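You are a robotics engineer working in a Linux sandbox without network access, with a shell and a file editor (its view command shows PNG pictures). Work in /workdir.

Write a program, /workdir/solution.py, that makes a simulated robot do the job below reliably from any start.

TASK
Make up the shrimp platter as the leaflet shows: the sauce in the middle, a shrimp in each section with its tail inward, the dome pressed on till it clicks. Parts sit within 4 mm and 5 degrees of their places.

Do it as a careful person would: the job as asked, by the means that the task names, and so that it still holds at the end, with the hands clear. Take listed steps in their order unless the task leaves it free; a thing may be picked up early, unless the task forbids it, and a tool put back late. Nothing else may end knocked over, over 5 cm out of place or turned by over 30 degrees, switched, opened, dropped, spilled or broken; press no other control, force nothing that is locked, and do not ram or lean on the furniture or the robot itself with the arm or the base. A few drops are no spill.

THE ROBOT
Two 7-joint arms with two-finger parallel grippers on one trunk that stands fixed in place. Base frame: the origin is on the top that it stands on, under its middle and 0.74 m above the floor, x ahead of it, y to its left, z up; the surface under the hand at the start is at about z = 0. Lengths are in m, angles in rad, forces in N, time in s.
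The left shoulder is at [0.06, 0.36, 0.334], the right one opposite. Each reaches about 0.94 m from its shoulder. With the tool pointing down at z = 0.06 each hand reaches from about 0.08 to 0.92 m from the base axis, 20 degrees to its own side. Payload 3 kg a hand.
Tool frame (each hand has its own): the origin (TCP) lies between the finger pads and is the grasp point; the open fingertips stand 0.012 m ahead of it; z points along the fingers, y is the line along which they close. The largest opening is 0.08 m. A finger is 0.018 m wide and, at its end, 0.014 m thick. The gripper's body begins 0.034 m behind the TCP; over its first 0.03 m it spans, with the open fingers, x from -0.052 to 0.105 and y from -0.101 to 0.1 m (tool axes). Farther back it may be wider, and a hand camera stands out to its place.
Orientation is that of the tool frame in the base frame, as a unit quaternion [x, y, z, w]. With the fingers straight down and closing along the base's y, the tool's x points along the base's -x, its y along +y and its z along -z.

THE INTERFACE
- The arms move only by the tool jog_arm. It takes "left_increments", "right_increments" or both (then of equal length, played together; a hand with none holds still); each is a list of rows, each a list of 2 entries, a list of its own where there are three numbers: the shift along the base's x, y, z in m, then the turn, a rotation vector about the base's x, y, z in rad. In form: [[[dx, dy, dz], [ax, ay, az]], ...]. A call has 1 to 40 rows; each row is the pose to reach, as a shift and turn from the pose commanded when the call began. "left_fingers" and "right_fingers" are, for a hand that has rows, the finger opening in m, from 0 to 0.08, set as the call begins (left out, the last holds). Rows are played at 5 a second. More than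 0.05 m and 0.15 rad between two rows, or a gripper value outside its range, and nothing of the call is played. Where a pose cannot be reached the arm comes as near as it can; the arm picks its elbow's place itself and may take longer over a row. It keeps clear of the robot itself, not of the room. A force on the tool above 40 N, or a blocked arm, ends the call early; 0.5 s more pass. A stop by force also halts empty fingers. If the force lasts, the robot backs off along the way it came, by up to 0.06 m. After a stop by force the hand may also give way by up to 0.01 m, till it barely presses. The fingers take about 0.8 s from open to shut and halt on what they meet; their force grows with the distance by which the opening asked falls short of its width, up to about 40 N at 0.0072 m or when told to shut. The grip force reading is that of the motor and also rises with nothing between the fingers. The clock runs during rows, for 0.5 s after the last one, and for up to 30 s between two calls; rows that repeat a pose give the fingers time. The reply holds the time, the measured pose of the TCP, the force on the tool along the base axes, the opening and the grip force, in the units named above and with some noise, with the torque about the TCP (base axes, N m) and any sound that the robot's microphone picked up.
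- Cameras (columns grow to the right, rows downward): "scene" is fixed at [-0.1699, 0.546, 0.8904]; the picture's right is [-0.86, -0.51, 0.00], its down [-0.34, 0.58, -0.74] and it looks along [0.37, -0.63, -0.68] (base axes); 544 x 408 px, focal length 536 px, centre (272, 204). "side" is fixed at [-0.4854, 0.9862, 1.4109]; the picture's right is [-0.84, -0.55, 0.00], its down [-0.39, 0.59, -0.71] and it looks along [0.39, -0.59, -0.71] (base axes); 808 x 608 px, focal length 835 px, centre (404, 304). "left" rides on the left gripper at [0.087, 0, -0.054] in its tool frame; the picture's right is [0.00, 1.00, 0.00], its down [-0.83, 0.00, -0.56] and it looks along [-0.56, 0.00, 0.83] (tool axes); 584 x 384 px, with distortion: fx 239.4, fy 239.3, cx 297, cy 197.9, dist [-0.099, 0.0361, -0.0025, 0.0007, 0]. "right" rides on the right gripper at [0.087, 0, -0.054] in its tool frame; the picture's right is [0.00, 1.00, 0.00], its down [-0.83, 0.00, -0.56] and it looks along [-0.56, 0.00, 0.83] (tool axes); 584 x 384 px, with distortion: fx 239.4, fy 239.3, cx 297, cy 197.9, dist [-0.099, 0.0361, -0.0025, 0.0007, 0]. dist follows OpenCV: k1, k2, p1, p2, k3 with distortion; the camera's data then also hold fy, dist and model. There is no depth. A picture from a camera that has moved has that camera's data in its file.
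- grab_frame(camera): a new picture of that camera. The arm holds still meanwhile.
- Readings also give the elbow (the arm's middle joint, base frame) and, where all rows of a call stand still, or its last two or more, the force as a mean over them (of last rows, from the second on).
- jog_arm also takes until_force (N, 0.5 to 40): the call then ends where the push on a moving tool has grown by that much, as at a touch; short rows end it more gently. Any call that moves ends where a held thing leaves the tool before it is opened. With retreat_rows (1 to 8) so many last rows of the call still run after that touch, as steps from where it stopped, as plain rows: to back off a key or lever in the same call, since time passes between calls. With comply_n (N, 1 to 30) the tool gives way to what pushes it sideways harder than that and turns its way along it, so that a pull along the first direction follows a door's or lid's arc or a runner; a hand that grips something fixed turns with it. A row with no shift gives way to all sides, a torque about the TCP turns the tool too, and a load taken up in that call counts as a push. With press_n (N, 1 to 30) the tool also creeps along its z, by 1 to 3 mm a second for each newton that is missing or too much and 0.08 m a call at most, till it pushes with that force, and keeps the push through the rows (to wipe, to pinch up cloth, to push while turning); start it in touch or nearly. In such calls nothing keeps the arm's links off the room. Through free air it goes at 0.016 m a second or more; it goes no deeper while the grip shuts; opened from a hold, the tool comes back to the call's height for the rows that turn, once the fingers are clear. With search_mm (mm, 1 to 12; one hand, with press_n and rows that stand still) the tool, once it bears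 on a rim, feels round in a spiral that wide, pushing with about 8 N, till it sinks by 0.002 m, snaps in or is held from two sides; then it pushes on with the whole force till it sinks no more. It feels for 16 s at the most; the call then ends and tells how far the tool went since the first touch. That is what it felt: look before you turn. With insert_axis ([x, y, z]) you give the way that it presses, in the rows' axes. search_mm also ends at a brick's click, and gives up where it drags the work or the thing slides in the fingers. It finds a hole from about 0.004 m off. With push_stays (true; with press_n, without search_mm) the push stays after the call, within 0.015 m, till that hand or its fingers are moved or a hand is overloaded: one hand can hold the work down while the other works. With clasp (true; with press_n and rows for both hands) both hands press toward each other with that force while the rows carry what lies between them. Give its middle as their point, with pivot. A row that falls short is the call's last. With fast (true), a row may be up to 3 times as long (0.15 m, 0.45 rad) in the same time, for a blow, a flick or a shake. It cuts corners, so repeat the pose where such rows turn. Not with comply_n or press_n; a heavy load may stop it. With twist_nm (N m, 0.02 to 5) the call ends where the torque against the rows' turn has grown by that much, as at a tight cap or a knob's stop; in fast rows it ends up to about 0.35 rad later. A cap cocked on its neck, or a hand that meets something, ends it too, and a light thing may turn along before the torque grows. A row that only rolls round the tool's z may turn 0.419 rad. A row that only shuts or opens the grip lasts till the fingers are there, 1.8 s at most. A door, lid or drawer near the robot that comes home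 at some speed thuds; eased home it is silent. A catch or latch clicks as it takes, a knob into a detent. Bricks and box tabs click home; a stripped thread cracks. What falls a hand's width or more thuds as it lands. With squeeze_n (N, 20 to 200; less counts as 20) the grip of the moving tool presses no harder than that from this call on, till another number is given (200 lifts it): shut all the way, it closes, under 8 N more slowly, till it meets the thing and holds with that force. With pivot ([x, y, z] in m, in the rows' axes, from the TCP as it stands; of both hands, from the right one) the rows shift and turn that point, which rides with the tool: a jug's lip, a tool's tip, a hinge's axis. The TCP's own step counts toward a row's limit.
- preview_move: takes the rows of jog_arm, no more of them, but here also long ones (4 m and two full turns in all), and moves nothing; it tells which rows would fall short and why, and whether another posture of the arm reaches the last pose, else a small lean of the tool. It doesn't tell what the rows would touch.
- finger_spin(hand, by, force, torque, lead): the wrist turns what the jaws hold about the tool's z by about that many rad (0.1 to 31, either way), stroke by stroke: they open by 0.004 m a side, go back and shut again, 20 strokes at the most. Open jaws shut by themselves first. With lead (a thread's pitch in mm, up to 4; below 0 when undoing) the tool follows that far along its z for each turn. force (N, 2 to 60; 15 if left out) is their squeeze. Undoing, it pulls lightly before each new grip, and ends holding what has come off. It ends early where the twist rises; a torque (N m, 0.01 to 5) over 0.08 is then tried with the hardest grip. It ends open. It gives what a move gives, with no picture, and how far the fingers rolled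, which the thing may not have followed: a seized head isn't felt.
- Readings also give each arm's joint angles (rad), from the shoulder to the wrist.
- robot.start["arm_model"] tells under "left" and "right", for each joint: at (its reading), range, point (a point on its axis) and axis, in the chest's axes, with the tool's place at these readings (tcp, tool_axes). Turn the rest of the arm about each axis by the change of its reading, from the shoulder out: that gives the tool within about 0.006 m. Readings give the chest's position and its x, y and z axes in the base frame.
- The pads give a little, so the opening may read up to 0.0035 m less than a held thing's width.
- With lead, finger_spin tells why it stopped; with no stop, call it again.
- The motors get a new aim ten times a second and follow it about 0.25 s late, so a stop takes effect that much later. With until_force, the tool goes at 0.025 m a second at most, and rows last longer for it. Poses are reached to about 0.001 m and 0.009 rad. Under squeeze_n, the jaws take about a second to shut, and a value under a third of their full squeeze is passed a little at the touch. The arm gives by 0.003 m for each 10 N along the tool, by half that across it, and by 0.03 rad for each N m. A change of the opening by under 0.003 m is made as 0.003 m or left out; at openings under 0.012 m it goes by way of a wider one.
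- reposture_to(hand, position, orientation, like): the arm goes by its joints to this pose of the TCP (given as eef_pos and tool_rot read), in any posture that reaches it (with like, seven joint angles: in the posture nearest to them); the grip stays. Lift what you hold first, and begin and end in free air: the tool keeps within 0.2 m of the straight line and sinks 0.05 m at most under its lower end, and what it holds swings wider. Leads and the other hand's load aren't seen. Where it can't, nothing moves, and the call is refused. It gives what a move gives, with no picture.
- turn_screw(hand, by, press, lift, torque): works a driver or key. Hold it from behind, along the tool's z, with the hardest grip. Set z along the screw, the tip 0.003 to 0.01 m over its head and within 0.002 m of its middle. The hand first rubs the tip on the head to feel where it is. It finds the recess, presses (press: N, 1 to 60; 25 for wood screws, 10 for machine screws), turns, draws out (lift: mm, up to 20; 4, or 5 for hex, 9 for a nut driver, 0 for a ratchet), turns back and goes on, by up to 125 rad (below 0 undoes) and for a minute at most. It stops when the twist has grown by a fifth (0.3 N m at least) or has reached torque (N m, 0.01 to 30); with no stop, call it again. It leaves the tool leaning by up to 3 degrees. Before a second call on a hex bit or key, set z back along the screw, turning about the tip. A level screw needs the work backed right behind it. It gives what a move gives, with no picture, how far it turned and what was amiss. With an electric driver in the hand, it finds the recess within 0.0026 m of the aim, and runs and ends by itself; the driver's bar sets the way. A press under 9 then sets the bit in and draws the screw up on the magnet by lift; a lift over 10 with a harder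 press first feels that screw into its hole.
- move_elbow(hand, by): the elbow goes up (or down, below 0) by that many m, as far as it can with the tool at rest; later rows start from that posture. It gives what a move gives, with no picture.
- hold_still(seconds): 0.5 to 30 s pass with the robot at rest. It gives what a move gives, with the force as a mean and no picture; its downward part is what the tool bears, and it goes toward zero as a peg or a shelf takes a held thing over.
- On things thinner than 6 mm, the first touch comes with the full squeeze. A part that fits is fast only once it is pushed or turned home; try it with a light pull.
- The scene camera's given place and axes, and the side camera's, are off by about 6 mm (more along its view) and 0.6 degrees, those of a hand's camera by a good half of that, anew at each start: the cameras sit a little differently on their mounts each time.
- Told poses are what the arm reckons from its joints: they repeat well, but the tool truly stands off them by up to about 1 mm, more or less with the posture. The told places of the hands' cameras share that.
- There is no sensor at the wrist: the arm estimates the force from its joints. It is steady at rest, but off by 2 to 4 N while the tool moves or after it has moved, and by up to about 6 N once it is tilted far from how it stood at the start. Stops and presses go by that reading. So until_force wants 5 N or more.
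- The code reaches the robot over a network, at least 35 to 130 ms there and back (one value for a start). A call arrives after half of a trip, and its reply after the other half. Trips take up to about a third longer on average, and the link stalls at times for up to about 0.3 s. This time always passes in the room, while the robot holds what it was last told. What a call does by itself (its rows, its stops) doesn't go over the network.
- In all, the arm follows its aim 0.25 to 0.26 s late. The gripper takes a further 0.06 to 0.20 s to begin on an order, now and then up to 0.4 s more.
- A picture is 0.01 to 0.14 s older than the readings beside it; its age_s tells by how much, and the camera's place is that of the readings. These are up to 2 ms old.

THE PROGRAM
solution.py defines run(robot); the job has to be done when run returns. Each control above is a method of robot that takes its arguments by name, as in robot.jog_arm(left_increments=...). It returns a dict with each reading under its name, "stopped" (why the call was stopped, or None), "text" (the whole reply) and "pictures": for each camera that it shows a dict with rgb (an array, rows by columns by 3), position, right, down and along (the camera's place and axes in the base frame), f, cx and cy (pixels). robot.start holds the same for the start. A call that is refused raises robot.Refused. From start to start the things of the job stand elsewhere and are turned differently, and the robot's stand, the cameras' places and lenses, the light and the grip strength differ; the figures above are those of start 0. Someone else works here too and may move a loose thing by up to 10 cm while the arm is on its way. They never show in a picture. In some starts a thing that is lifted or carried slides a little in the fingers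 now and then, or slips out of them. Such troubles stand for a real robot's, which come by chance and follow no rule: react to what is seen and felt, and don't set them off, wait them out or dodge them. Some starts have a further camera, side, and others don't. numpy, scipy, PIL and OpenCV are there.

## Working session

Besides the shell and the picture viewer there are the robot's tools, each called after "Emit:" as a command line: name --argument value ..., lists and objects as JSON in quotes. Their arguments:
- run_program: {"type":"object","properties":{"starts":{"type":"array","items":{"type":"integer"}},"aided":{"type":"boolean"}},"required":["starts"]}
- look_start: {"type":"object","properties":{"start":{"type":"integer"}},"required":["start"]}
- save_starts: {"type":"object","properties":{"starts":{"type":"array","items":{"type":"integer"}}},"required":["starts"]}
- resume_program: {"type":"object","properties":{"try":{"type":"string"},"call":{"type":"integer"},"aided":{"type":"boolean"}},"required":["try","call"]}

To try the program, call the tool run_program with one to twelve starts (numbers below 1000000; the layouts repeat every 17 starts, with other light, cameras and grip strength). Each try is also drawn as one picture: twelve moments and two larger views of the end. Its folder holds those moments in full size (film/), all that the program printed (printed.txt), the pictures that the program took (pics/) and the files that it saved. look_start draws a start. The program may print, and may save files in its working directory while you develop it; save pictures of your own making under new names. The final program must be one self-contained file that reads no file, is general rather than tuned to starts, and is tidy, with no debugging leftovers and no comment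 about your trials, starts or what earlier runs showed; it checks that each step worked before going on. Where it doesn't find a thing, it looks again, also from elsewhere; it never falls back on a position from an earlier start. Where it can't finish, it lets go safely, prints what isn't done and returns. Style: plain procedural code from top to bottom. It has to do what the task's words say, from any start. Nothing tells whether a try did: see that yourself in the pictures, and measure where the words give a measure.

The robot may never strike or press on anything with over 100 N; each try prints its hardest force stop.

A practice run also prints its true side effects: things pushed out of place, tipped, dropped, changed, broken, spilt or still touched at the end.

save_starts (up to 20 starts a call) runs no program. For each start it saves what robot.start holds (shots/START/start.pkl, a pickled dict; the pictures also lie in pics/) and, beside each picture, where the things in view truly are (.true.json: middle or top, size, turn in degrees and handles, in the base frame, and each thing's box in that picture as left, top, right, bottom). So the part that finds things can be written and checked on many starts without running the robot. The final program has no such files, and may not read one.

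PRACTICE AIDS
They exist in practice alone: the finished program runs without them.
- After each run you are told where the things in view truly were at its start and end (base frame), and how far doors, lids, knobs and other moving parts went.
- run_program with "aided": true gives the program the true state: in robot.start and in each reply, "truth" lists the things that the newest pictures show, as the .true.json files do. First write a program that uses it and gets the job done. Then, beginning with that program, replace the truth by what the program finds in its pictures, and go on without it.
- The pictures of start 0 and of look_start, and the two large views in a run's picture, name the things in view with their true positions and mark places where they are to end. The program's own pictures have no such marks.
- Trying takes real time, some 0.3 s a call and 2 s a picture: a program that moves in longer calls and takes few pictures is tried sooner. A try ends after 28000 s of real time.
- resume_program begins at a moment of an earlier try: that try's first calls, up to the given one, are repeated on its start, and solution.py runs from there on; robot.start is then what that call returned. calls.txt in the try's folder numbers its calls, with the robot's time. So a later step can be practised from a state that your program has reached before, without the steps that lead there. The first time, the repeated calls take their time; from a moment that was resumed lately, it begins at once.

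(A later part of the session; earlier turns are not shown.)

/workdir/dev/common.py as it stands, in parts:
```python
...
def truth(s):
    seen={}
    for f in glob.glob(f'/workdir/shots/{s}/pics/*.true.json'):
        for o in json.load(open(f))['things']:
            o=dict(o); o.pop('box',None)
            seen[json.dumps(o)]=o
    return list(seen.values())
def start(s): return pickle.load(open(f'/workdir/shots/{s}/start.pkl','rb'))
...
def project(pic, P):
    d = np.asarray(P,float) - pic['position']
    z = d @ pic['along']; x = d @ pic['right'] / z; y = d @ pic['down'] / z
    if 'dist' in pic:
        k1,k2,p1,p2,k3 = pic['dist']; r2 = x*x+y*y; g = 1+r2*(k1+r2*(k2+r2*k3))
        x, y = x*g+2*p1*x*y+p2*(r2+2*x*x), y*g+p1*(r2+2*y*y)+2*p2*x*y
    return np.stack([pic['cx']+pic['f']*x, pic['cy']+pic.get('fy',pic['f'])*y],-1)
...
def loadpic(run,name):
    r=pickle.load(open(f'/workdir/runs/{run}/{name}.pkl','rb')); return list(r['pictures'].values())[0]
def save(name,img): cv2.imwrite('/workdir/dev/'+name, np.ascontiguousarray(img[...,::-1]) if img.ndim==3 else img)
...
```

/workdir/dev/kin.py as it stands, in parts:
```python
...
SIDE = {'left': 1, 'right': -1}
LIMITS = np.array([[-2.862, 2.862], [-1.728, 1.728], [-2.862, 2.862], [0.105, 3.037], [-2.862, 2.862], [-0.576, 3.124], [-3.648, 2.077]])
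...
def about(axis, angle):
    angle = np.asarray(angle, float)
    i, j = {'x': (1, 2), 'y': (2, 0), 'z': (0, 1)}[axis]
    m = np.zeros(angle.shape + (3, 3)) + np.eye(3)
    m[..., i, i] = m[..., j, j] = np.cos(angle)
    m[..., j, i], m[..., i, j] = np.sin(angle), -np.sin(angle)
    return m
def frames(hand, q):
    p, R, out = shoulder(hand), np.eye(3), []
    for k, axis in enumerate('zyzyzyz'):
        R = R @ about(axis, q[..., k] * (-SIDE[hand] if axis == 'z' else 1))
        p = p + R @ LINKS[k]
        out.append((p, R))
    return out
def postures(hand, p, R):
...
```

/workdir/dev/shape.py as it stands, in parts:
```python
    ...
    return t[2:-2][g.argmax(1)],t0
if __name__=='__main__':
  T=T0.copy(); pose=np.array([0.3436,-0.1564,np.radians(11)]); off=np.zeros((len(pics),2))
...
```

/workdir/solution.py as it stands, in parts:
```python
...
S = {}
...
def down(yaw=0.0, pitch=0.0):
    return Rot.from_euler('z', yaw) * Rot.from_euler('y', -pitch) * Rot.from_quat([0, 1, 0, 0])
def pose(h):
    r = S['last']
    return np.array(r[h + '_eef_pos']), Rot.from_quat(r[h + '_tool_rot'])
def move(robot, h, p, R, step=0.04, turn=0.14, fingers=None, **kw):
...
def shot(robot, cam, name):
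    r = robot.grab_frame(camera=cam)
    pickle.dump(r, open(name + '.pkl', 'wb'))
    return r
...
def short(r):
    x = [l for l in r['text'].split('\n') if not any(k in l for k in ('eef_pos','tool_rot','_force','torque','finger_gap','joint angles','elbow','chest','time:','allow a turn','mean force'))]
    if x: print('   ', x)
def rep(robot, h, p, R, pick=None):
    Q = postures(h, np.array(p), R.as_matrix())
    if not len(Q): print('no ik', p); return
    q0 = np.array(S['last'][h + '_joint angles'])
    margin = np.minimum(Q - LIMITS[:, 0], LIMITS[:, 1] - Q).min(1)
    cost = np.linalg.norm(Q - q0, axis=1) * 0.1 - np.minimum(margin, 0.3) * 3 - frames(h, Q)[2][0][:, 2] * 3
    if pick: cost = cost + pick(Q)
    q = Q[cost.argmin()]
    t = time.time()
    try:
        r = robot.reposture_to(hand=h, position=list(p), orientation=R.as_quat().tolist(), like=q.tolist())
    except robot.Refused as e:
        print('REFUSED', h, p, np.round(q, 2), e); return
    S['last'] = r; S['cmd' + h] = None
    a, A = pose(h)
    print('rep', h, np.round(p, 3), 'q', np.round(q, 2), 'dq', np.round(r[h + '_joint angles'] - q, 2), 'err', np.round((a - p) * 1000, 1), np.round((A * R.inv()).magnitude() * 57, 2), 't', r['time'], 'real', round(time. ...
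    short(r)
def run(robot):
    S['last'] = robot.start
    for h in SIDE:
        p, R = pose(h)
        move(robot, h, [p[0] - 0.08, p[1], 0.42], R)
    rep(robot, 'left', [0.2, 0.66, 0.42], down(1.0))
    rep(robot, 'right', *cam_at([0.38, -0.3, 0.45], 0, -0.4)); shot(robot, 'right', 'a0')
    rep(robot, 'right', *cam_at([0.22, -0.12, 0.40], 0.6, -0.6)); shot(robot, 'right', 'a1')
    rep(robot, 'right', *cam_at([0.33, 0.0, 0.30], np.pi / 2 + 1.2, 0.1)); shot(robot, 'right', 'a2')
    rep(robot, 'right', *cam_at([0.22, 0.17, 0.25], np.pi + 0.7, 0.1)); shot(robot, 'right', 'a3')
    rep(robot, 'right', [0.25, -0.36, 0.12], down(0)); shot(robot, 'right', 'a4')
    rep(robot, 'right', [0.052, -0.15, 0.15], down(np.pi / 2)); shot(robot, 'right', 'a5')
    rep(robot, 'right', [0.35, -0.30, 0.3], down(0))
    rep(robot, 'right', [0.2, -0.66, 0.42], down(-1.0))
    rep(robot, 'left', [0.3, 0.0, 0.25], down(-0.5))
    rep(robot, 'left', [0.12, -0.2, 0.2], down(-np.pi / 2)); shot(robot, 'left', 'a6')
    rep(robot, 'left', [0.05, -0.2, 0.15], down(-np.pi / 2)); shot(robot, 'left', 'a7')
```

View /workdir/dev/m1.png

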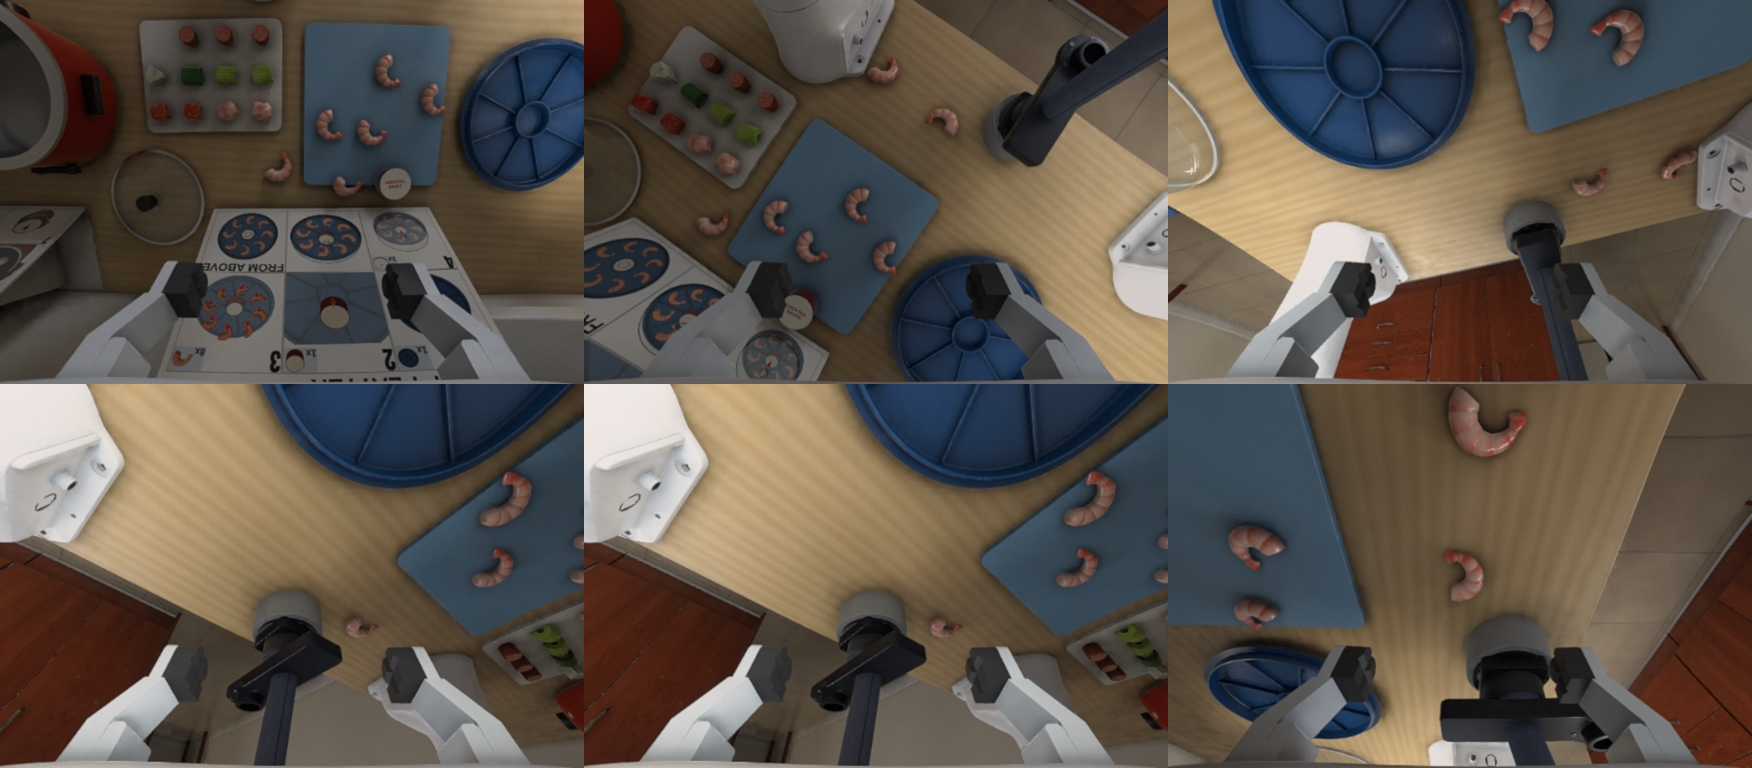

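View /workdir/runs/007_start7/film.png

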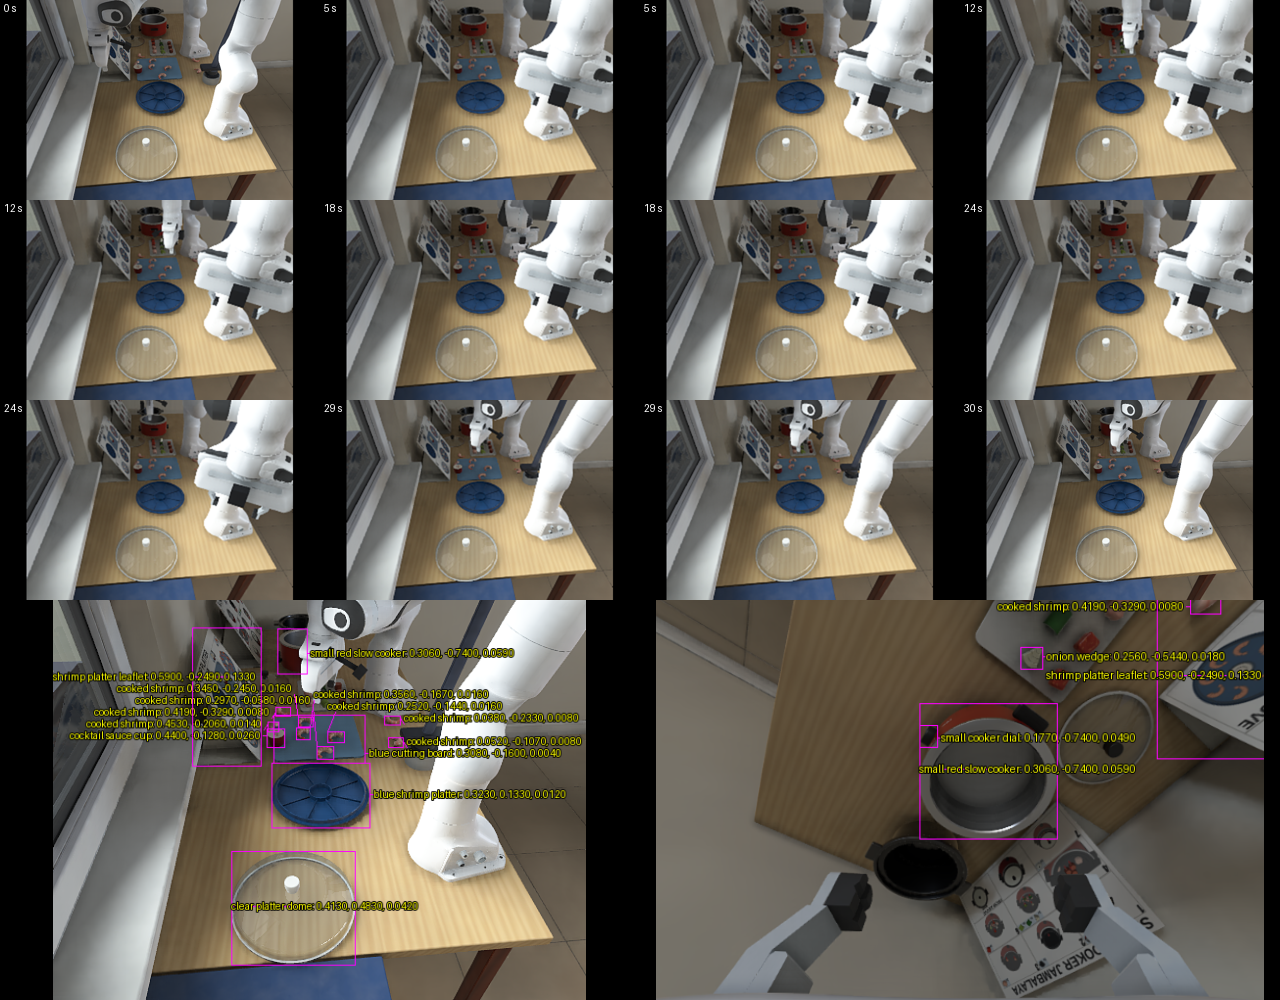

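```bash
cd /workdir/dev; cat > mast.py <<'EOF'
from common import *
def circ(c,r,n=40): a=np.linspace(0,2*np.pi,n); return np.c_[c[0]+r*np.cos(a),c[1]+r*np.sin(a),np.full(n,c[2])]
def box(lo,hi):
    L=[]
    for z in (lo[2],hi[2]): L.append(np.array([[lo[0],lo[1],z],[hi[0],lo[1],z],[hi[0],hi[1],z],[lo[0],hi[1],z],[lo[0],lo[1],z]]))
    return L
G=[circ((0,0,0),.047),circ((0,0,.045),.047)]+box((-.09,-.025,.095),(.065,.025,.12))+[circ((0,0,z),.02) for z in np.arange(.15,1.2,.1)]
for y in(-.36,.36):
    G+=[circ((.06,y,.14),.055)]+box((.06-.154,y-.095,0),(.06+.072,y+.095,0))
out=[]
pics=[loadpic('007_start7',n) for n in('a1','a2','a3','a5')]+[start(0)['pictures']['side'],start(2)['pictures'].get('side',start(2)['pictures']['scene'])]
for p in pics:
    im=np.clip(p['rgb']*1.6,0,255).astype(np.uint8) if 'dist' in p else p['rgb'].copy()
    for g in G:
        g=np.concatenate([np.linspace(a,b,8) for a,b in zip(g[:-1],g[1:])])
        d=g-p['position']; ok=(d@p['along'])>0.5*np.linalg.norm(d,axis=1)
        for u,v in project(p,g[ok]): 
            if 0<=u<im.shape[1] and 0<=v<im.shape[0]: im[int(v),int(u)]=(0,255,0)
    out.append(im)
a=np.vstack([np.hstack(out[:2]),np.hstack(out[2:4])])
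b=np.vstack([cv2.resize(o,(510,384)) for o in out[4:]])
save('m1.png',np.hstack([a,b]))
EOF
python mast.py
```

```text
(no output)
```

View /workdir/dev/m1.png

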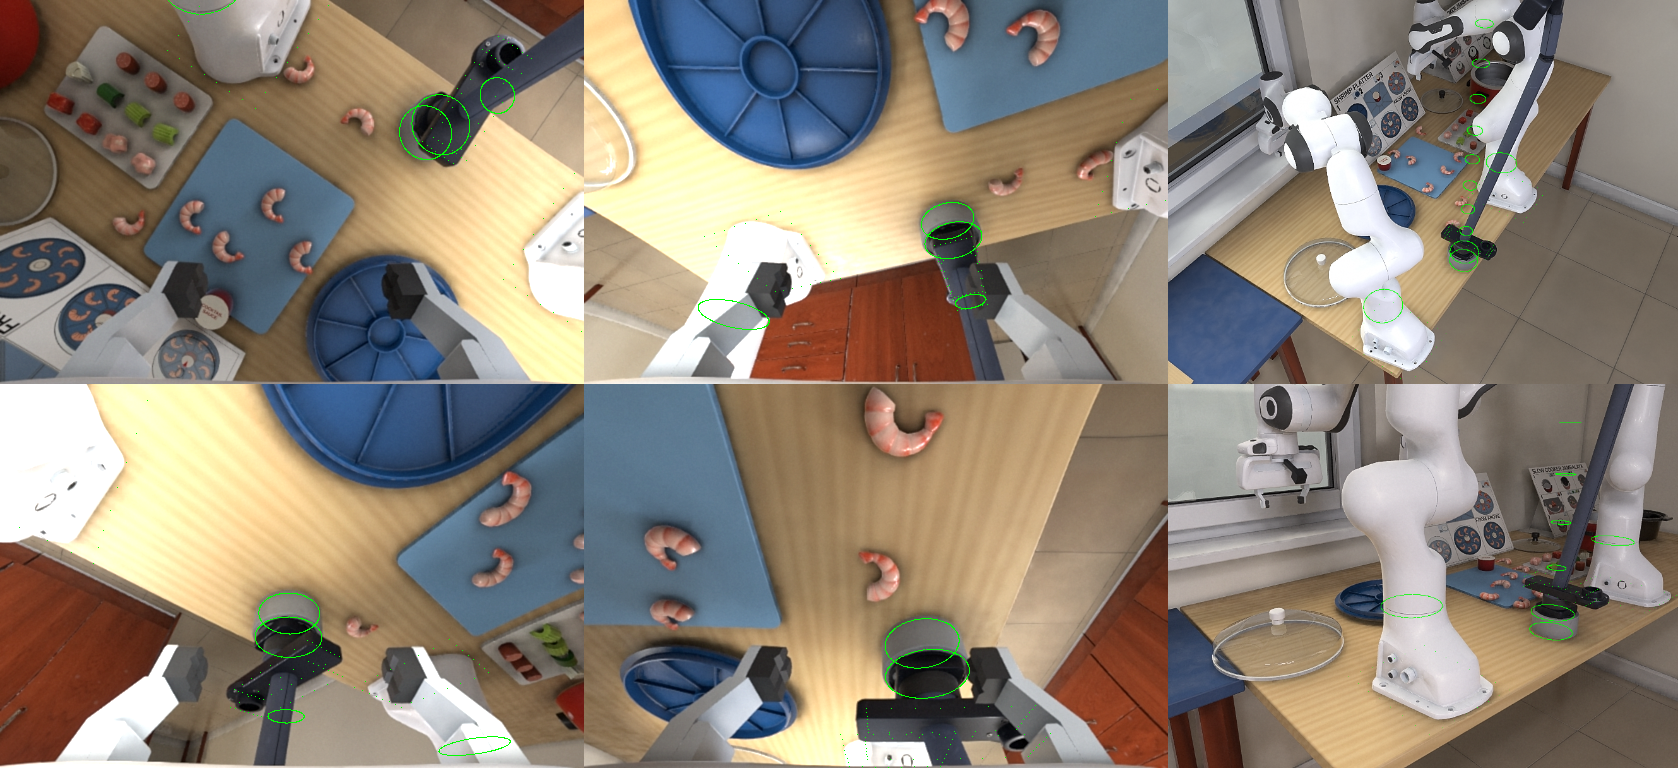

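```bash
cd /workdir/dev; cat > body.py <<'EOF'
from kin import *
def chain(a, b, n):
    return np.linspace(a, b, n).tolist()
# Balls (x, y, z, radius) that stand for each link, in the frame that frames() gives for it.
ARM_BALLS = {
    0: chain([0, -0.075, 0, 0.056], [0, 0.075, 0, 0.056], 3),
    1: chain([0, 0, 0.1, 0.058], [0, 0, 0.25, 0.056], 3),
    2: chain([0, -0.06, 0, 0.053], [0, 0.06, 0, 0.053], 3),
    3: chain([0, 0, -0.3, 0.056], [0, 0, -0.21, 0.055], 2) + chain([0, 0, 0, 0.05], [0, 0, 0, 0.05], 1),
    4: chain([0, 0.055, -0.15, 0.04], [0, 0.08, 0, 0.047], 4),
    5: chain([0, 0, -0.14, 0.048], [0, 0, -0.035, 0.047], 4),
    6: chain([0, -0.072, -0.066, 0.034], [0, 0.072, -0.066, 0.034], 5) + [[0.085, 0, -0.066, 0.026], [0.045, 0, -0.08, 0.025]]
    + [[0, y, z, 0.013] for y in (-0.045, 0.045) for z in (-0.025, 0)]}
def balls(hand, q):
    f = frames(hand, q)
    P = [f[k][0][..., None, :] + np.array(b)[:, :3] @ np.swapaxes(f[k][1], -1, -2) for k, b in ARM_BALLS.items()]
    return np.concatenate(P, -2), np.concatenate([np.array(b)[:, 3] for b in ARM_BALLS.values()])
STAND = np.array([[0, 0, 0.02, 0.05]] + chain([0.045, 0, 0.1, 0.03], [-0.07, 0, 0.1, 0.03], 4) + chain([0, 0, 0.14, 0.026], [-0.11, 0, 0.9, 0.026], 20)
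   + [b for y in (-0.36, 0.36) for b in [[0.05, y, 0, 0.088], [0, y, 0.01, 0.095]] + chain([0.06, y, 0.08, 0.064], [0.06, y, 0.28, 0.06], 5)])
if __name__=='__main__':
    from common import *
    out=[]
    for s,c in((0,'side'),(2,'scene'),(2,'side'),(7,'scene')):
        st=start(s); p=st['pictures'].get(c,st['pictures']['scene']); k=800/p['rgb'].shape[1]; im=cv2.resize(p['rgb'],(800,int(p['rgb'].shape[0]*k)))
        B=[STAND]+[np.c_[balls(h,np.array(st[h+'_joint angles']))] for h in SIDE]
        for b in np.concatenate(B):
            z=(b[:3]-p['position'])@p['along']
            if z>0.2: cv2.circle(im,tuple((project(p,b[:3])*k).astype(int).tolist()),int(b[3]/z*p['f']*k),(0,200,0),1)
        out.append(cv2.resize(im,(800,600)))
    save('m1.png',np.vstack([np.hstack(out[:2]),np.hstack(out[2:])]))
EOF
python body.py
```

```text
(no output)
```

View /workdir/dev/m1.png

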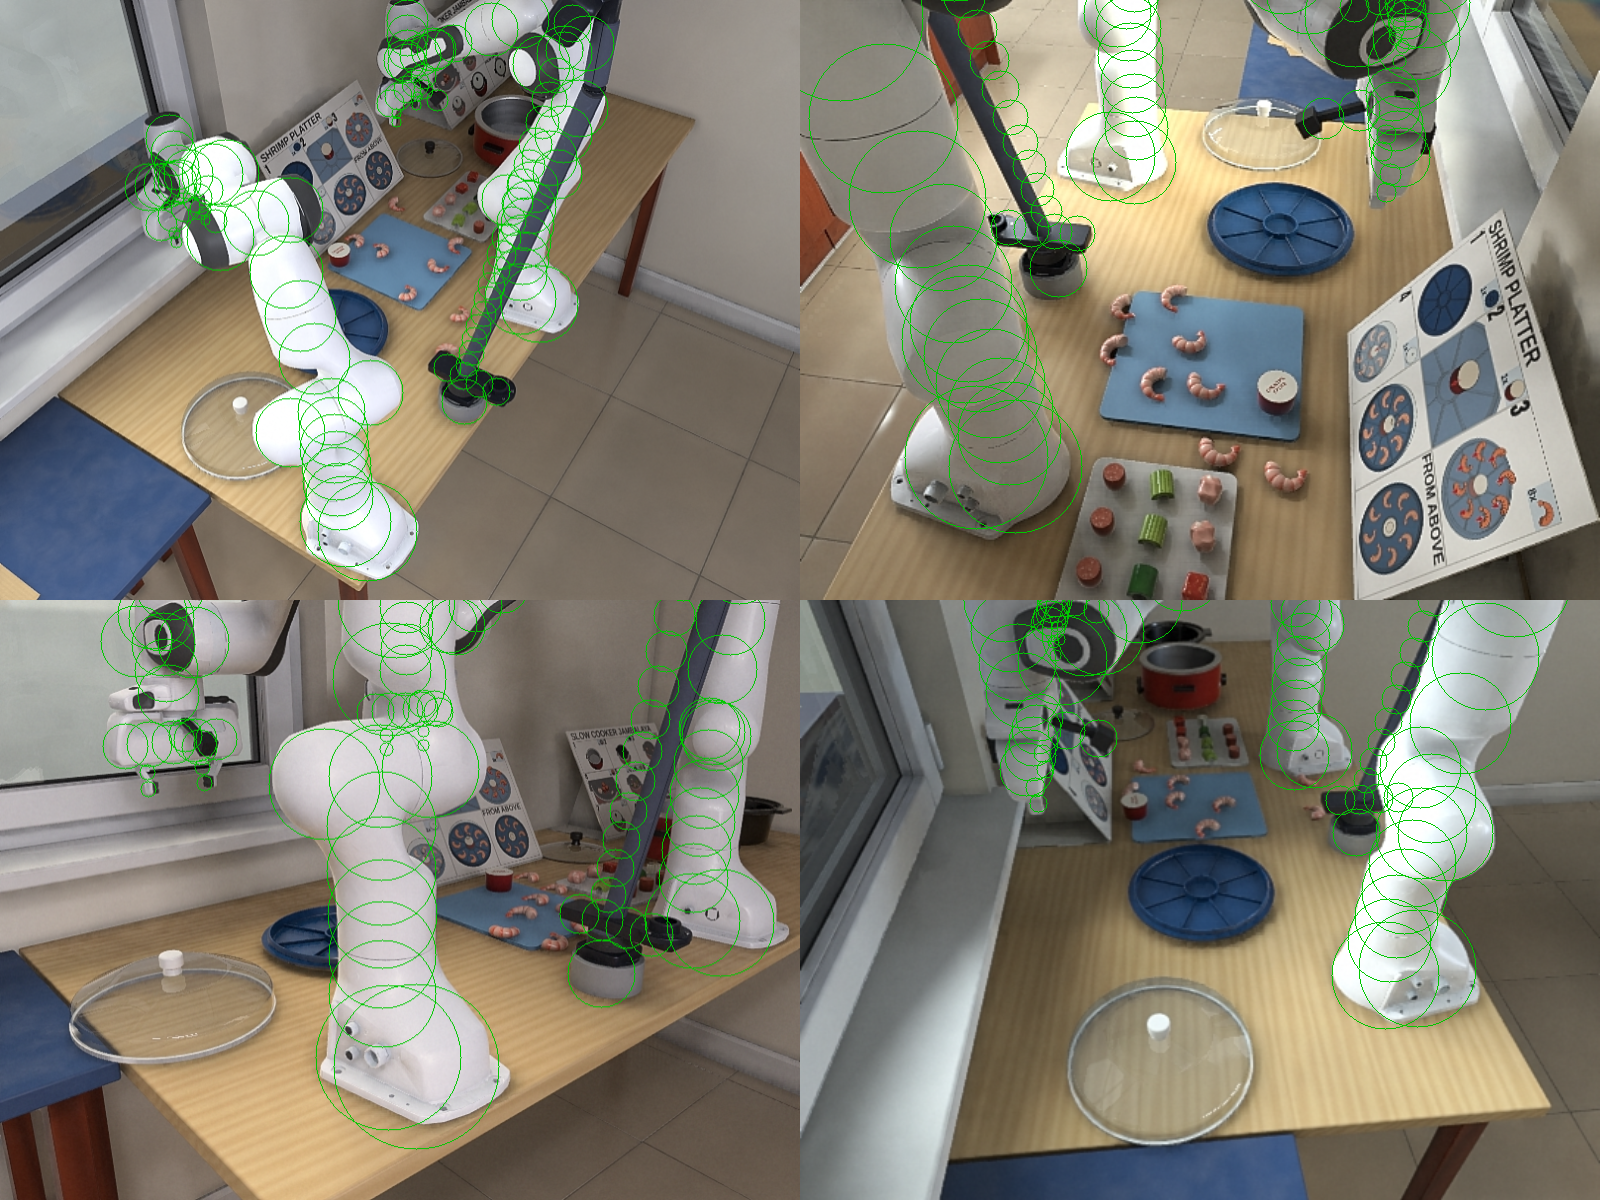

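```bash
cd /workdir/dev; cat > feas.py <<'EOF'
from common import *
from kin import *
from body import chain
ARM_BALLS = [
    chain([0, -0.075, 0, 0.056], [0, 0.075, 0, 0.056], 3),
    chain([0, 0, 0.1, 0.058], [0, 0, 0.25, 0.056], 3),
    chain([0, -0.06, 0, 0.053], [0, 0.06, 0, 0.053], 3),
    chain([0, 0, -0.3, 0.056], [0, 0, -0.21, 0.055], 2) + [[0, 0, 0, 0.05]],
    chain([0, 0.055, -0.15, 0.04], [0, 0.08, 0, 0.047], 4),
    chain([0, 0, -0.15, 0.046], [0, 0, -0.035, 0.046], 4),
    chain([0, -0.072, -0.066, 0.034], [0, 0.072, -0.066, 0.034], 5) + [[0.085, 0, -0.06, 0.026], [0.045, 0, -0.08, 0.025], [0, 0.06, -0.12, 0.025], [0, -0.06, -0.12, 0.025]]]
LINK=np.concatenate([[k]*len(b) for k,b in enumerate(ARM_BALLS)]); BALL=np.concatenate(ARM_BALLS)
def balls(hand,q):
    f=frames(hand,q)
    return np.concatenate([p[...,None,:]+BALL[LINK==k,:3]@np.swapaxes(R,-1,-2) for k,(p,R) in enumerate(f)],-2)
STAND = np.array([[0, 0, 0.02, 0.05]] + chain([0.045, 0, 0.1, 0.03], [-0.07, 0, 0.1, 0.03], 4) + chain([-0.005, 0, 0.14, 0.026], [-0.17, 0, 0.9, 0.026], 16)
   + [b for y in (-0.36, 0.36) for b in [[0.05, y, 0, 0.085], [0, y, 0.01, 0.092]] + chain([0.06, y, 0.08, 0.062], [0.06, y, 0.28, 0.058], 5)])
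from scipy.spatial.distance import cdist
def gaps(hand,Q,other,leaf):
    P=balls(hand,Q); r=BALL[:,3]
    O=np.r_[STAND,other]; far=LINK>=2
    d=(cdist(P[:,far].reshape(-1,3),O[:,:3])-O[:,3]).min(1).reshape(len(Q),-1)-r[far]
    a,b=LINK>=4,LINK<=1
    own=(np.linalg.norm(P[:,a,None]-P[:,None,b],axis=3)-r[a,None]-r[b]).min((1,2))
    a,b=LINK==6,(LINK==3)
    own=np.minimum(own,(np.linalg.norm(P[:,a,None]-P[:,None,b],axis=3)-r[a,None]-r[b]).min((1,2)))
    xe,yc=leaf
    easel=np.maximum(np.maximum((xe-P[...,0])*0.866+P[...,2]*0.5,abs(P[...,1]-yc)-0.21),P[...,2]-0.27)
    room=np.minimum(np.minimum(easel,xe+0.15-P[...,0]),P[...,2]-0.012)-r
    return np.minimum(d.min(1),own),room.min(1)
def park(h,q1): return np.c_[balls(h,np.array([q1,-0.2,0,2.2,0,1.7,0])),BALL[:,3]]
def tool(yaw,pitch=0): return about('z',yaw)@about('y',np.pi-pitch)
def best(h,p,R,leaf,q1):
    Q=postures(h,p,R)
    if not len(Q): return -1,None,None
    Q=Q[::max(1,len(Q)//60)]
    o='left' if h=='right' else 'right'
    body,room=gaps(h,Q,park(o,q1),leaf)
    m=np.minimum(Q-LIMITS[:,0],LIMITS[:,1]-Q).min(1)
    s=np.minimum(np.minimum(body,room),m*0.25)
    k=(np.minimum(s,0.04)-0.002*abs(Q[:,4])).argmax()
    return s[k],Q[k],(body[k],room[k],m[k])
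if __name__=='__main__':
  np.set_printoptions(precision=2,suppress=True,linewidth=200)
  for s in range(17):
    T=truth(s); L=[o for o in T if 'platter leaflet' in o['name']][0]; leaf=(L['centre'][0]-0.0965,L['centre'][1])
    for o in T:
        if 'cooked' not in o['name']: continue
        y=np.radians(o['yaw']); c=np.array(o['centre']); res=[]
        for name,(gx,gy),dirs,pitches in(('C',(-3.7,7),[95],[0]),('C',(-3.7,7),[95],[-20,20]),('H',(17,-12),[0],[0,-15,15,-30,30]),('O',(5,-2),[115,135,155],[0,-15,15,-30,30])):
            rr=[]
            for d in dirs:
              for pt in pitches:
                for h in SIDE:
                  for f in (0,np.pi):
                    R=tool(y+np.radians(d-90)+f,np.radians(pt)); p=c+about('z',y)@[gx/1000,gy/1000,0.0075]
                    v=best(h,p,R,leaf,-0.9); rr.append((min(v[0],0.04)-abs(pt)*1e-4,h[0],d,pt,v))
            res.append((name,max(rr,key=lambda a:a[0])))
            if len(res)==1 and res[0][1][0]>0.02: break
        if len(res)>1:
            print(s,c[:2],int(o['yaw']),o['tilt'],' | '.join('%s %.0f %s d%d p%d q5=%.1f'%(n,r[4][0]*1000,r[1],r[2],r[3],r[4][1][4] if r[4][1] is not None else 9) for n,r in res))
EOF
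time python feas.py
```

```text
1 [ 0.1  -0.02] 129 0 C -1 l d95 p0 q5=0.0 | C 5 l d95 p20 q5=-0.0 | H -1 r d0 p15 q5=0.0 | O 12 l d115 p15 q5=-0.0
1 [ 0.52 -0.14] -89 16 C -25 l d95 p0 q5=-0.3 | C -25 l d95 p20 q5=-0.0 | H 39 l d0 p0 q5=0.5 | O 31 l d155 p-30 q5=-0.1
3 [ 0.03 -0.19] 167 0 C -4 r d95 p0 q5=-2.1 | C -3 r d95 p-20 q5=2.1 | H 35 l d0 p0 q5=-0.3 | O 35 l d155 p0 q5=-0.1
4 [ 0.12 -0.11] 14 0 C -4 l d95 p0 q5=0.0 | C 12 l d95 p-20 q5=0.0 | H 35 l d0 p0 q5=0.0 | O 33 l d155 p-15 q5=0.0
4 [ 0.07 -0.22] -8 0 C -23 r d95 p0 q5=2.3 | C -20 r d95 p20 q5=-2.0 | H 14 r d0 p0 q5=2.8 | O 26 r d135 p-30 q5=-2.5
6 [0.12 0.02] -132 0 C 9 r d95 p0 q5=-0.1 | C 5 r d95 p20 q5=-0.0 | H -1 r d0 p-30 q5=-0.0 | O 7 l d115 p-30 q5=-2.4
6 [ 0.49 -0.2 ] -77 0 C -10 l d95 p0 q5=-0.0 | C -6 l d95 p-20 q5=0.0 | H 43 r d0 p0 q5=-0.0 | O 41 l d155 p0 q5=0.3
7 [ 0.04 -0.23] -14 0 C -27 r d95 p0 q5=-2.4 | C -31 l d95 p20 q5=-0.3 | H 13 l d0 p15 q5=-0.0 | O 16 r d155 p-30 q5=2.4
7 [ 0.45 -0.21] -99 33 C -24 l d95 p0 q5=-0.4 | C -24 l d95 p20 q5=-0.3 | H 41 l d0 p0 q5=0.5 | O 32 l d155 p-30 q5=0.0
8 [0.09 0.1 ] -3 0 C -9 r d95 p0 q5=-0.6 | C 11 r d95 p-20 q5=-0.0 | H 27 r d0 p0 q5=-0.8 | O 35 l d135 p0 q5=-1.3
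8 [ 0.47 -0.22] -96 0 C 1 l d95 p0 q5=-0.3 | C -1 l d95 p20 q5=-0.3 | H 35 l d0 p0 q5=0.4 | O 35 l d155 p0 q5=0.0
9 [0.5 0.1] 76 19 C -9 r d95 p0 q5=-0.2 | C -8 r d95 p-20 q5=-0.3 | H 25 r d0 p0 q5=0.1 | O 34 l d155 p-30 q5=2.5
9 [ 0.12 -0.  ] -10 0 C 15 r d95 p0 q5=-0.1 | C 5 l d95 p20 q5=0.0 | H -15 l d0 p-30 q5=-0.0 | O 18 r d115 p0 q5=-0.0
9 [ 0.48 -0.11] -87 0 C 1 l d95 p0 q5=-0.2 | C 1 l d95 p-20 q5=-0.3 | H 41 l d0 p0 q5=0.6 | O 43 l d155 p0 q5=-0.0
10 [ 0.49 -0.22] 66 0 C 2 l d95 p0 q5=-0.0 | C 7 l d95 p-20 q5=0.0 | H 27 l d0 p-30 q5=-0.0 | O 18 l d155 p-30 q5=-0.0
11 [0.06 0.17] 21 0 C 13 l d95 p0 q5=-2.1 | C 18 l d95 p-20 q5=1.9 | H 35 r d0 p0 q5=-1.1 | O 35 l d155 p0 q5=2.6
12 [ 0.21 -0.26] 113 14 C 2 r d95 p0 q5=2.1 | C 8 l d95 p-20 q5=-0.0 | H 39 r d0 p0 q5=-2.6 | O 39 r d155 p0 q5=-2.5
12 [ 0.51 -0.3 ] 103 20 C -10 l d95 p0 q5=-0.0 | C -6 l d95 p-20 q5=-0.0 | H 23 l d0 p0 q5=0.3 | O 30 l d155 p0 q5=-0.0
13 [0.1  0.09] -14 0 C -15 r d95 p0 q5=-0.4 | C 4 r d95 p-20 q5=0.0 | H 24 r d0 p0 q5=-0.7 | O 35 l d155 p0 q5=-1.3
13 [ 0.49 -0.23] -95 18 C -16 l d95 p0 q5=-0.3 | C -18 l d95 p20 q5=-0.4 | H 39 l d0 p0 q5=0.7 | O 31 l d155 p-30 q5=-0.0
14 [0.59 0.14] -124 0 C -3 r d95 p0 q5=-0.0 | C 8 r d95 p-20 q5=-0.0 | H 35 l d0 p0 q5=-0.0 | O 27 r d155 p-30 q5=-0.6
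15 [0.48 0.06] -145 0 C 12 r d95 p0 q5=-0.0 | C 25 r d95 p-20 q5=0.0 | H 35 r d0 p-30 q5=-0.7 | O 18 l d115 p-30 q5=0.0
16 [ 0.12 -0.03] -91 0 C -30 l d95 p0 q5=-0.0 | C -9 l d95 p-20 q5=0.0 | H 13 l d0 p15 q5=-0.0 | O 14 l d155 p0 q5=0.0
real	0m4.877s
user	0m4.805s
sys	0m0.156s
```

```bash
cd /workdir; python - <<'EOF'
s=open('solution.py').read().split("def run(robot)")[0]
open('dev/lib1.py','w').write(s)
open('solution.py','w').write(s+'''
import re
def probe(robot, h, d, n=40):
    rows = [[(np.array(d) * k / n).tolist(), [0, 0, 0]] for k in range(1, n + 1)]
    r = robot.preview_move(**{h + '_increments': rows})
    print('PROBE', h, np.round(pose(h)[0], 3), d, r['text'][:330].replace('\\n', ' '), [k for k in r if k not in ('text',)])
def run(robot):
    S['last'] = robot.start
    T = robot.start['truth']
    g = lambda n: np.array([o for o in T if n in o['name']][0]['centre'])
    P, C, D = g('blue shrimp'), g('cocktail'), g('dome')
    for h in SIDE:
        p, R = pose(h)
        move(robot, h, [p[0] - 0.08, p[1], 0.42], R)
    rep(robot, 'left', [0.25, 0.6, 0.42], down(0.8))
    rep(robot, 'right', [0.23, 0, 0.04], down(np.pi / 2)); probe(robot, 'right', [-0.12, 0, 0])
    rep(robot, 'right', [0.23, 0, 0.04], down(0)); probe(robot, 'right', [-0.12, 0, 0])
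    rep(robot, 'right', [0.2, 0, 0.04], down(np.pi)); probe(robot, 'right', [-0.12, 0, 0]); shot(robot, 'right', 'm0')
    rep(robot, 'right', C + [0, 0, 0.09], down(0)); shot(robot, 'right', 'c0')
    move(robot, 'right', C + [0, 0, 0.012], down(0), step=0.01); shot(robot, 'right', 'c1')
    for gp in (0.056, 0.052, 0.049):
        r = move(robot, 'right', C + [0, 0, 0.012], down(0), fingers=gp); short(r)
    move(robot, 'right', C + [0, 0, 0.06], down(0), step=0.02)
    t = np.array([P[0], P[1], 0.007 + 0.018 + 0.012])
    rep(robot, 'right', t + [0, 0, 0.045], down(0)); r = shot(robot, 'right', 'c2'); print([o for o in r['truth'] if 'cocktail' in o['name']])
    move(robot, 'right', t + [0, 0, 0.012], down(0), step=0.01)
    r = move(robot, 'right', t - [0, 0, 0.004], down(0), step=0.0015, until_force=5); short(r)
    r = move(robot, 'right', pose('right')[0], down(0), fingers=0.08); short(r)
    move(robot, 'right', t + [0, 0, 0.08], down(0), step=0.02); r = shot(robot, 'right', 'c3'); print([o for o in r['truth'] if 'cocktail' in o['name']])
    rep(robot, 'right', [0.45, -0.2, 0.2], down(0))
    rep(robot, 'right', [0.652, -0.2, 0.168], down(0))
    rep(robot, 'right', [0.45, -0.2, 0.2], down(0))
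    rep(robot, 'right', [0.25, -0.6, 0.42], down(-0.8))
    k = np.array([D[0], D[1], 0.078])
    rep(robot, 'left', k + [0, 0, 0.09], down(0)); shot(robot, 'left', 'd0')
    move(robot, 'left', k, down(0), step=0.01, until_force=5); shot(robot, 'left', 'd1')
    for gp in (0.032, 0.028, 0.024, 0.020, 0.0):
        r = move(robot, 'left', k, down(0), fingers=gp); short(r)
    r = move(robot, 'left', k + [0, 0, 0.07], down(0), step=0.01); short(r); r = shot(robot, 'left', 'd2'); print([o for o in r['truth'] if 'dome' in o['name']])
    t = np.array([P[0], P[1], 0.078])
    move(robot, 'left', t + [0, 0, 0.07], down(0), step=0.02); shot(robot, 'left', 'd3')
    move(robot, 'left', t + [0, 0, 0.032], down(0), step=0.01); shot(robot, 'left', 'd4')
    r = move(robot, 'left', t, down(0), step=0.0015, until_force=5); short(r); r = shot(robot, 'left', 'd5'); print([o for o in r['truth'] if 'dome' in o['name']])
    for f in (8, 14, 20, 28):
        r = robot.jog_arm(left_increments=[[[0, 0, 0], [0, 0, 0]]] * 10, press_n=f); S['last'] = r; S['cmdleft'] = None; short(r); print(f, r['left_eef_pos'], r['left_force'])
        if 'click' in r['text']: break
    r = shot(robot, 'left', 'd6'); print([o for o in r['truth'] if 'dome' in o['name']], list(r))
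    move(robot, 'left', pose('left')[0], down(0), fingers=0.07)
    move(robot, 'left', t + [0, 0, 0.11], down(0), step=0.02); shot(robot, 'left', 'd7')
''')
EOF
```

```text
(no output)
```

Emit:
run_program --starts '[5]' --aided true

```text
start 5: the program ran to its end; ended at 83 s after 54 calls; force stops 3, the hardest at 40 N; side effects: none; picture: runs/008_start5/film.png
truly, at the start (base frame, m): blue shrimp platter middle [0.365, 0.148, 0.012], turned -93.0 degrees; cocktail sauce cup middle [0.44, -0.102, 0.026], turned 82.0 degrees; cooked shrimp middle [0.449, -0.325, 0.008], turned 2.0 degrees; cooked shrimp middle [0.258, -0.175, 0.016], turned -113.0 degrees; cooked shrimp middle [0.238, -0.262, 0.016], turned -65.0 degrees; cooked shrimp middle [0.302, -0.052, 0.016], turned -96.0 degrees; cooked shrimp middle [0.344, -0.156, 0.016], turned 11.0 degrees; cooked shrimp middle [0.338, -0.273, 0.016], turned 83.0 degrees; cooked shrimp middle [0.194, -0.069, 0.014], turned -31.0 degrees; cooked shrimp middle [0.451, -0.207, 0.016], turned -18.0 degrees; clear platter dome middle [0.327, 0.444, 0.042], turned -85.0 degrees; shrimp platter leaflet middle [0.643, -0.197, 0.133], turned -88.0 degrees; chicken piece middle [0.367, -0.36, 0.02], turned -97.0 degrees; chicken piece middle [0.367, -0.421, 0.02], turned -70.0 degrees; celery piece middle [0.306, -0.36, 0.017], turned -75.0 degrees; blue cutting board middle [0.344, -0.159, 0.004], turned -89.0 degrees
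truly, at the end (base frame, m): blue shrimp platter middle [0.365, 0.148, 0.012], turned -93.0 degrees; cocktail sauce cup middle [0.365, 0.15, 0.025], turned 82.0 degrees; cooked shrimp middle [0.449, -0.325, 0.008], turned 2.0 degrees; cooked shrimp middle [0.258, -0.175, 0.016], turned -113.0 degrees; cooked shrimp middle [0.238, -0.262, 0.016], turned -65.0 degrees; cooked shrimp middle [0.302, -0.052, 0.016], turned -96.0 degrees; cooked shrimp middle [0.344, -0.156, 0.016], turned 11.0 degrees; cooked shrimp middle [0.338, -0.273, 0.016], turned 83.0 degrees; cooked shrimp middle [0.194, -0.069, 0.014], turned -31.0 degrees; cooked shrimp middle [0.451, -0.207, 0.016], turned -18.0 degrees; clear platter dome middle [0.327, 0.444, 0.042], turned -85.0 degrees; blue cutting board middle [0.344, -0.159, 0.004], turned -89.0 degrees; small cooker dial middle [0.227, -0.74, 0.049], turned to 0.0 degrees (shut 0.0, open 180.0); onion wedge middle [0.306, -0.544, 0.018], turned -95.0 degrees; small red slow cooker middle [0.356, -0.74, 0.059], turned -90.0 degrees; sausage piece middle [0.245, -0.482, 0.02], turned -100.0 degrees
truly, parts that move: small cooker dial turns from 0 (shut) to 180 (open) degrees: 0 at the start, 0 to 0 on the way, 0 at the end
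 [0.327 0.444 0.078] err [ 0.4 -0.3 20.4] [-0.11  0.11 -0.23] stop None t 54.8 F [0.2, 0.5, 0.3] gap 0.0235 0.1 []
    ['stops so far: 1, the hardest at 40 N']
move left [0.327 0.444 0.078] err [ 0.4 -0.3 20.3] [-0.11  0.11 -0.23] stop None t 56.1 F [0.3, 0.5, 0.3] gap 0.0197 0.0 []
    ['stops so far: 1, the hardest at 40 N']
move left [0.327 0.444 0.078] err [ 0.4 -0.3 20.3] [-0.11  0.11 -0.23] stop None t 57.3 F [0.3, 0.5, 0.3] gap 0.0 25.7 []
    ['stops so far: 1, the hardest at 40 N']
move left [0.327 0.444 0.148] err [ 0.1  0.7 20.5] [-0.11  0.11 -0.23] stop None t 59.5 F [-0.9, 1.9, -0.8] gap 0.0 25.9 []
    ['stops so far: 1, the hardest at 40 N']
[{'name': 'clear platter dome', 'centre': [0.327, 0.444, 0.042], 'size': [0.26, 0.26, 0.084], 'yaw': -85.0, 'tilt': 0, 'foot_top_z': [0.0, 0.084]}]
move left [0.365 0.148 0.148] err [ 0.6 -0.1 20.3] [ 0.11  0.   -0.11] stop None t 63.3 F [-0.9, 1.5, 0.7] gap 0.0 25.4 []
move left [0.365 0.148 0.11 ] err [ 0.5 -0.3 20.3] [ 0.    0.   -0.11] stop None t 64.8 F [-0.8, 0.4, 0.5] gap 0.0 25.7 []
move left [0.365 0.148 0.078] err [ 0.4  0.2 21. ] [ 0.    0.   -0.11] stop None t 70.0 F [0.3, 0.8, 0.6] gap 0.0 25.6 []
    ['stops so far: 1, the hardest at 40 N']
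[{'name': 'clear platter dome', 'centre': [0.327, 0.444, 0.042], 'size': [0.26, 0.26, 0.084], 'yaw': -85.0, 'tilt': 0, 'foot_top_z': [0.0, 0.084]}]
    ['stops so far: 1, the hardest at 40 N']
8 [0.3649, 0.1485, 0.0786] [0.2, 1.2, 0.9]
    ['stops so far: 1, the hardest at 40 N']
14 [0.3653, 0.1476, 0.0553] [-4.9, 3.7, 17.3]
    ['stops so far: 1, the hardest at 40 N']
20 [0.3653, 0.1476, 0.0553] [-5.7, 4.5, 21.4]
    ['stops so far: 1, the hardest at 40 N']
28 [0.3654, 0.1476, 0.0553] [-8.0, 2.9, 28.8]
[{'name': 'clear platter dome', 'centre': [0.327, 0.444, 0.042], 'size': [0.26, 0.26, 0.084], 'yaw': -85.0, 'tilt': 0, 'foot_top_z': [0.0, 0.084]}] ['stopped', 'text', 'taken', 'truth', 'pictures']
move left [0.3654 0.1476 0.0553] err [ 0.1 -0.2  0. ] [-0.11  0.   -0.11] stop stopped in row 1 (left hand): the force on the tool passed its limit at 40 N (the readings are from after the stop); the commanded pose is now the measured one t 82.0 F [-0.4, 2.2, 2.0] gap 0.0401 0.5 []
move left [0.365 0.148 0.188] err [   0.5   -0.2 -132.6] [0.11 0.   0.  ] stop stopped in row 1 (left hand): the force on the tool passed its limit at 40 N (the readings are from after the stop); the commanded pose is now the measured one t 82.7 F [-0.5, 1.3, -0.2] gap 0.0288 0.0 []
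```

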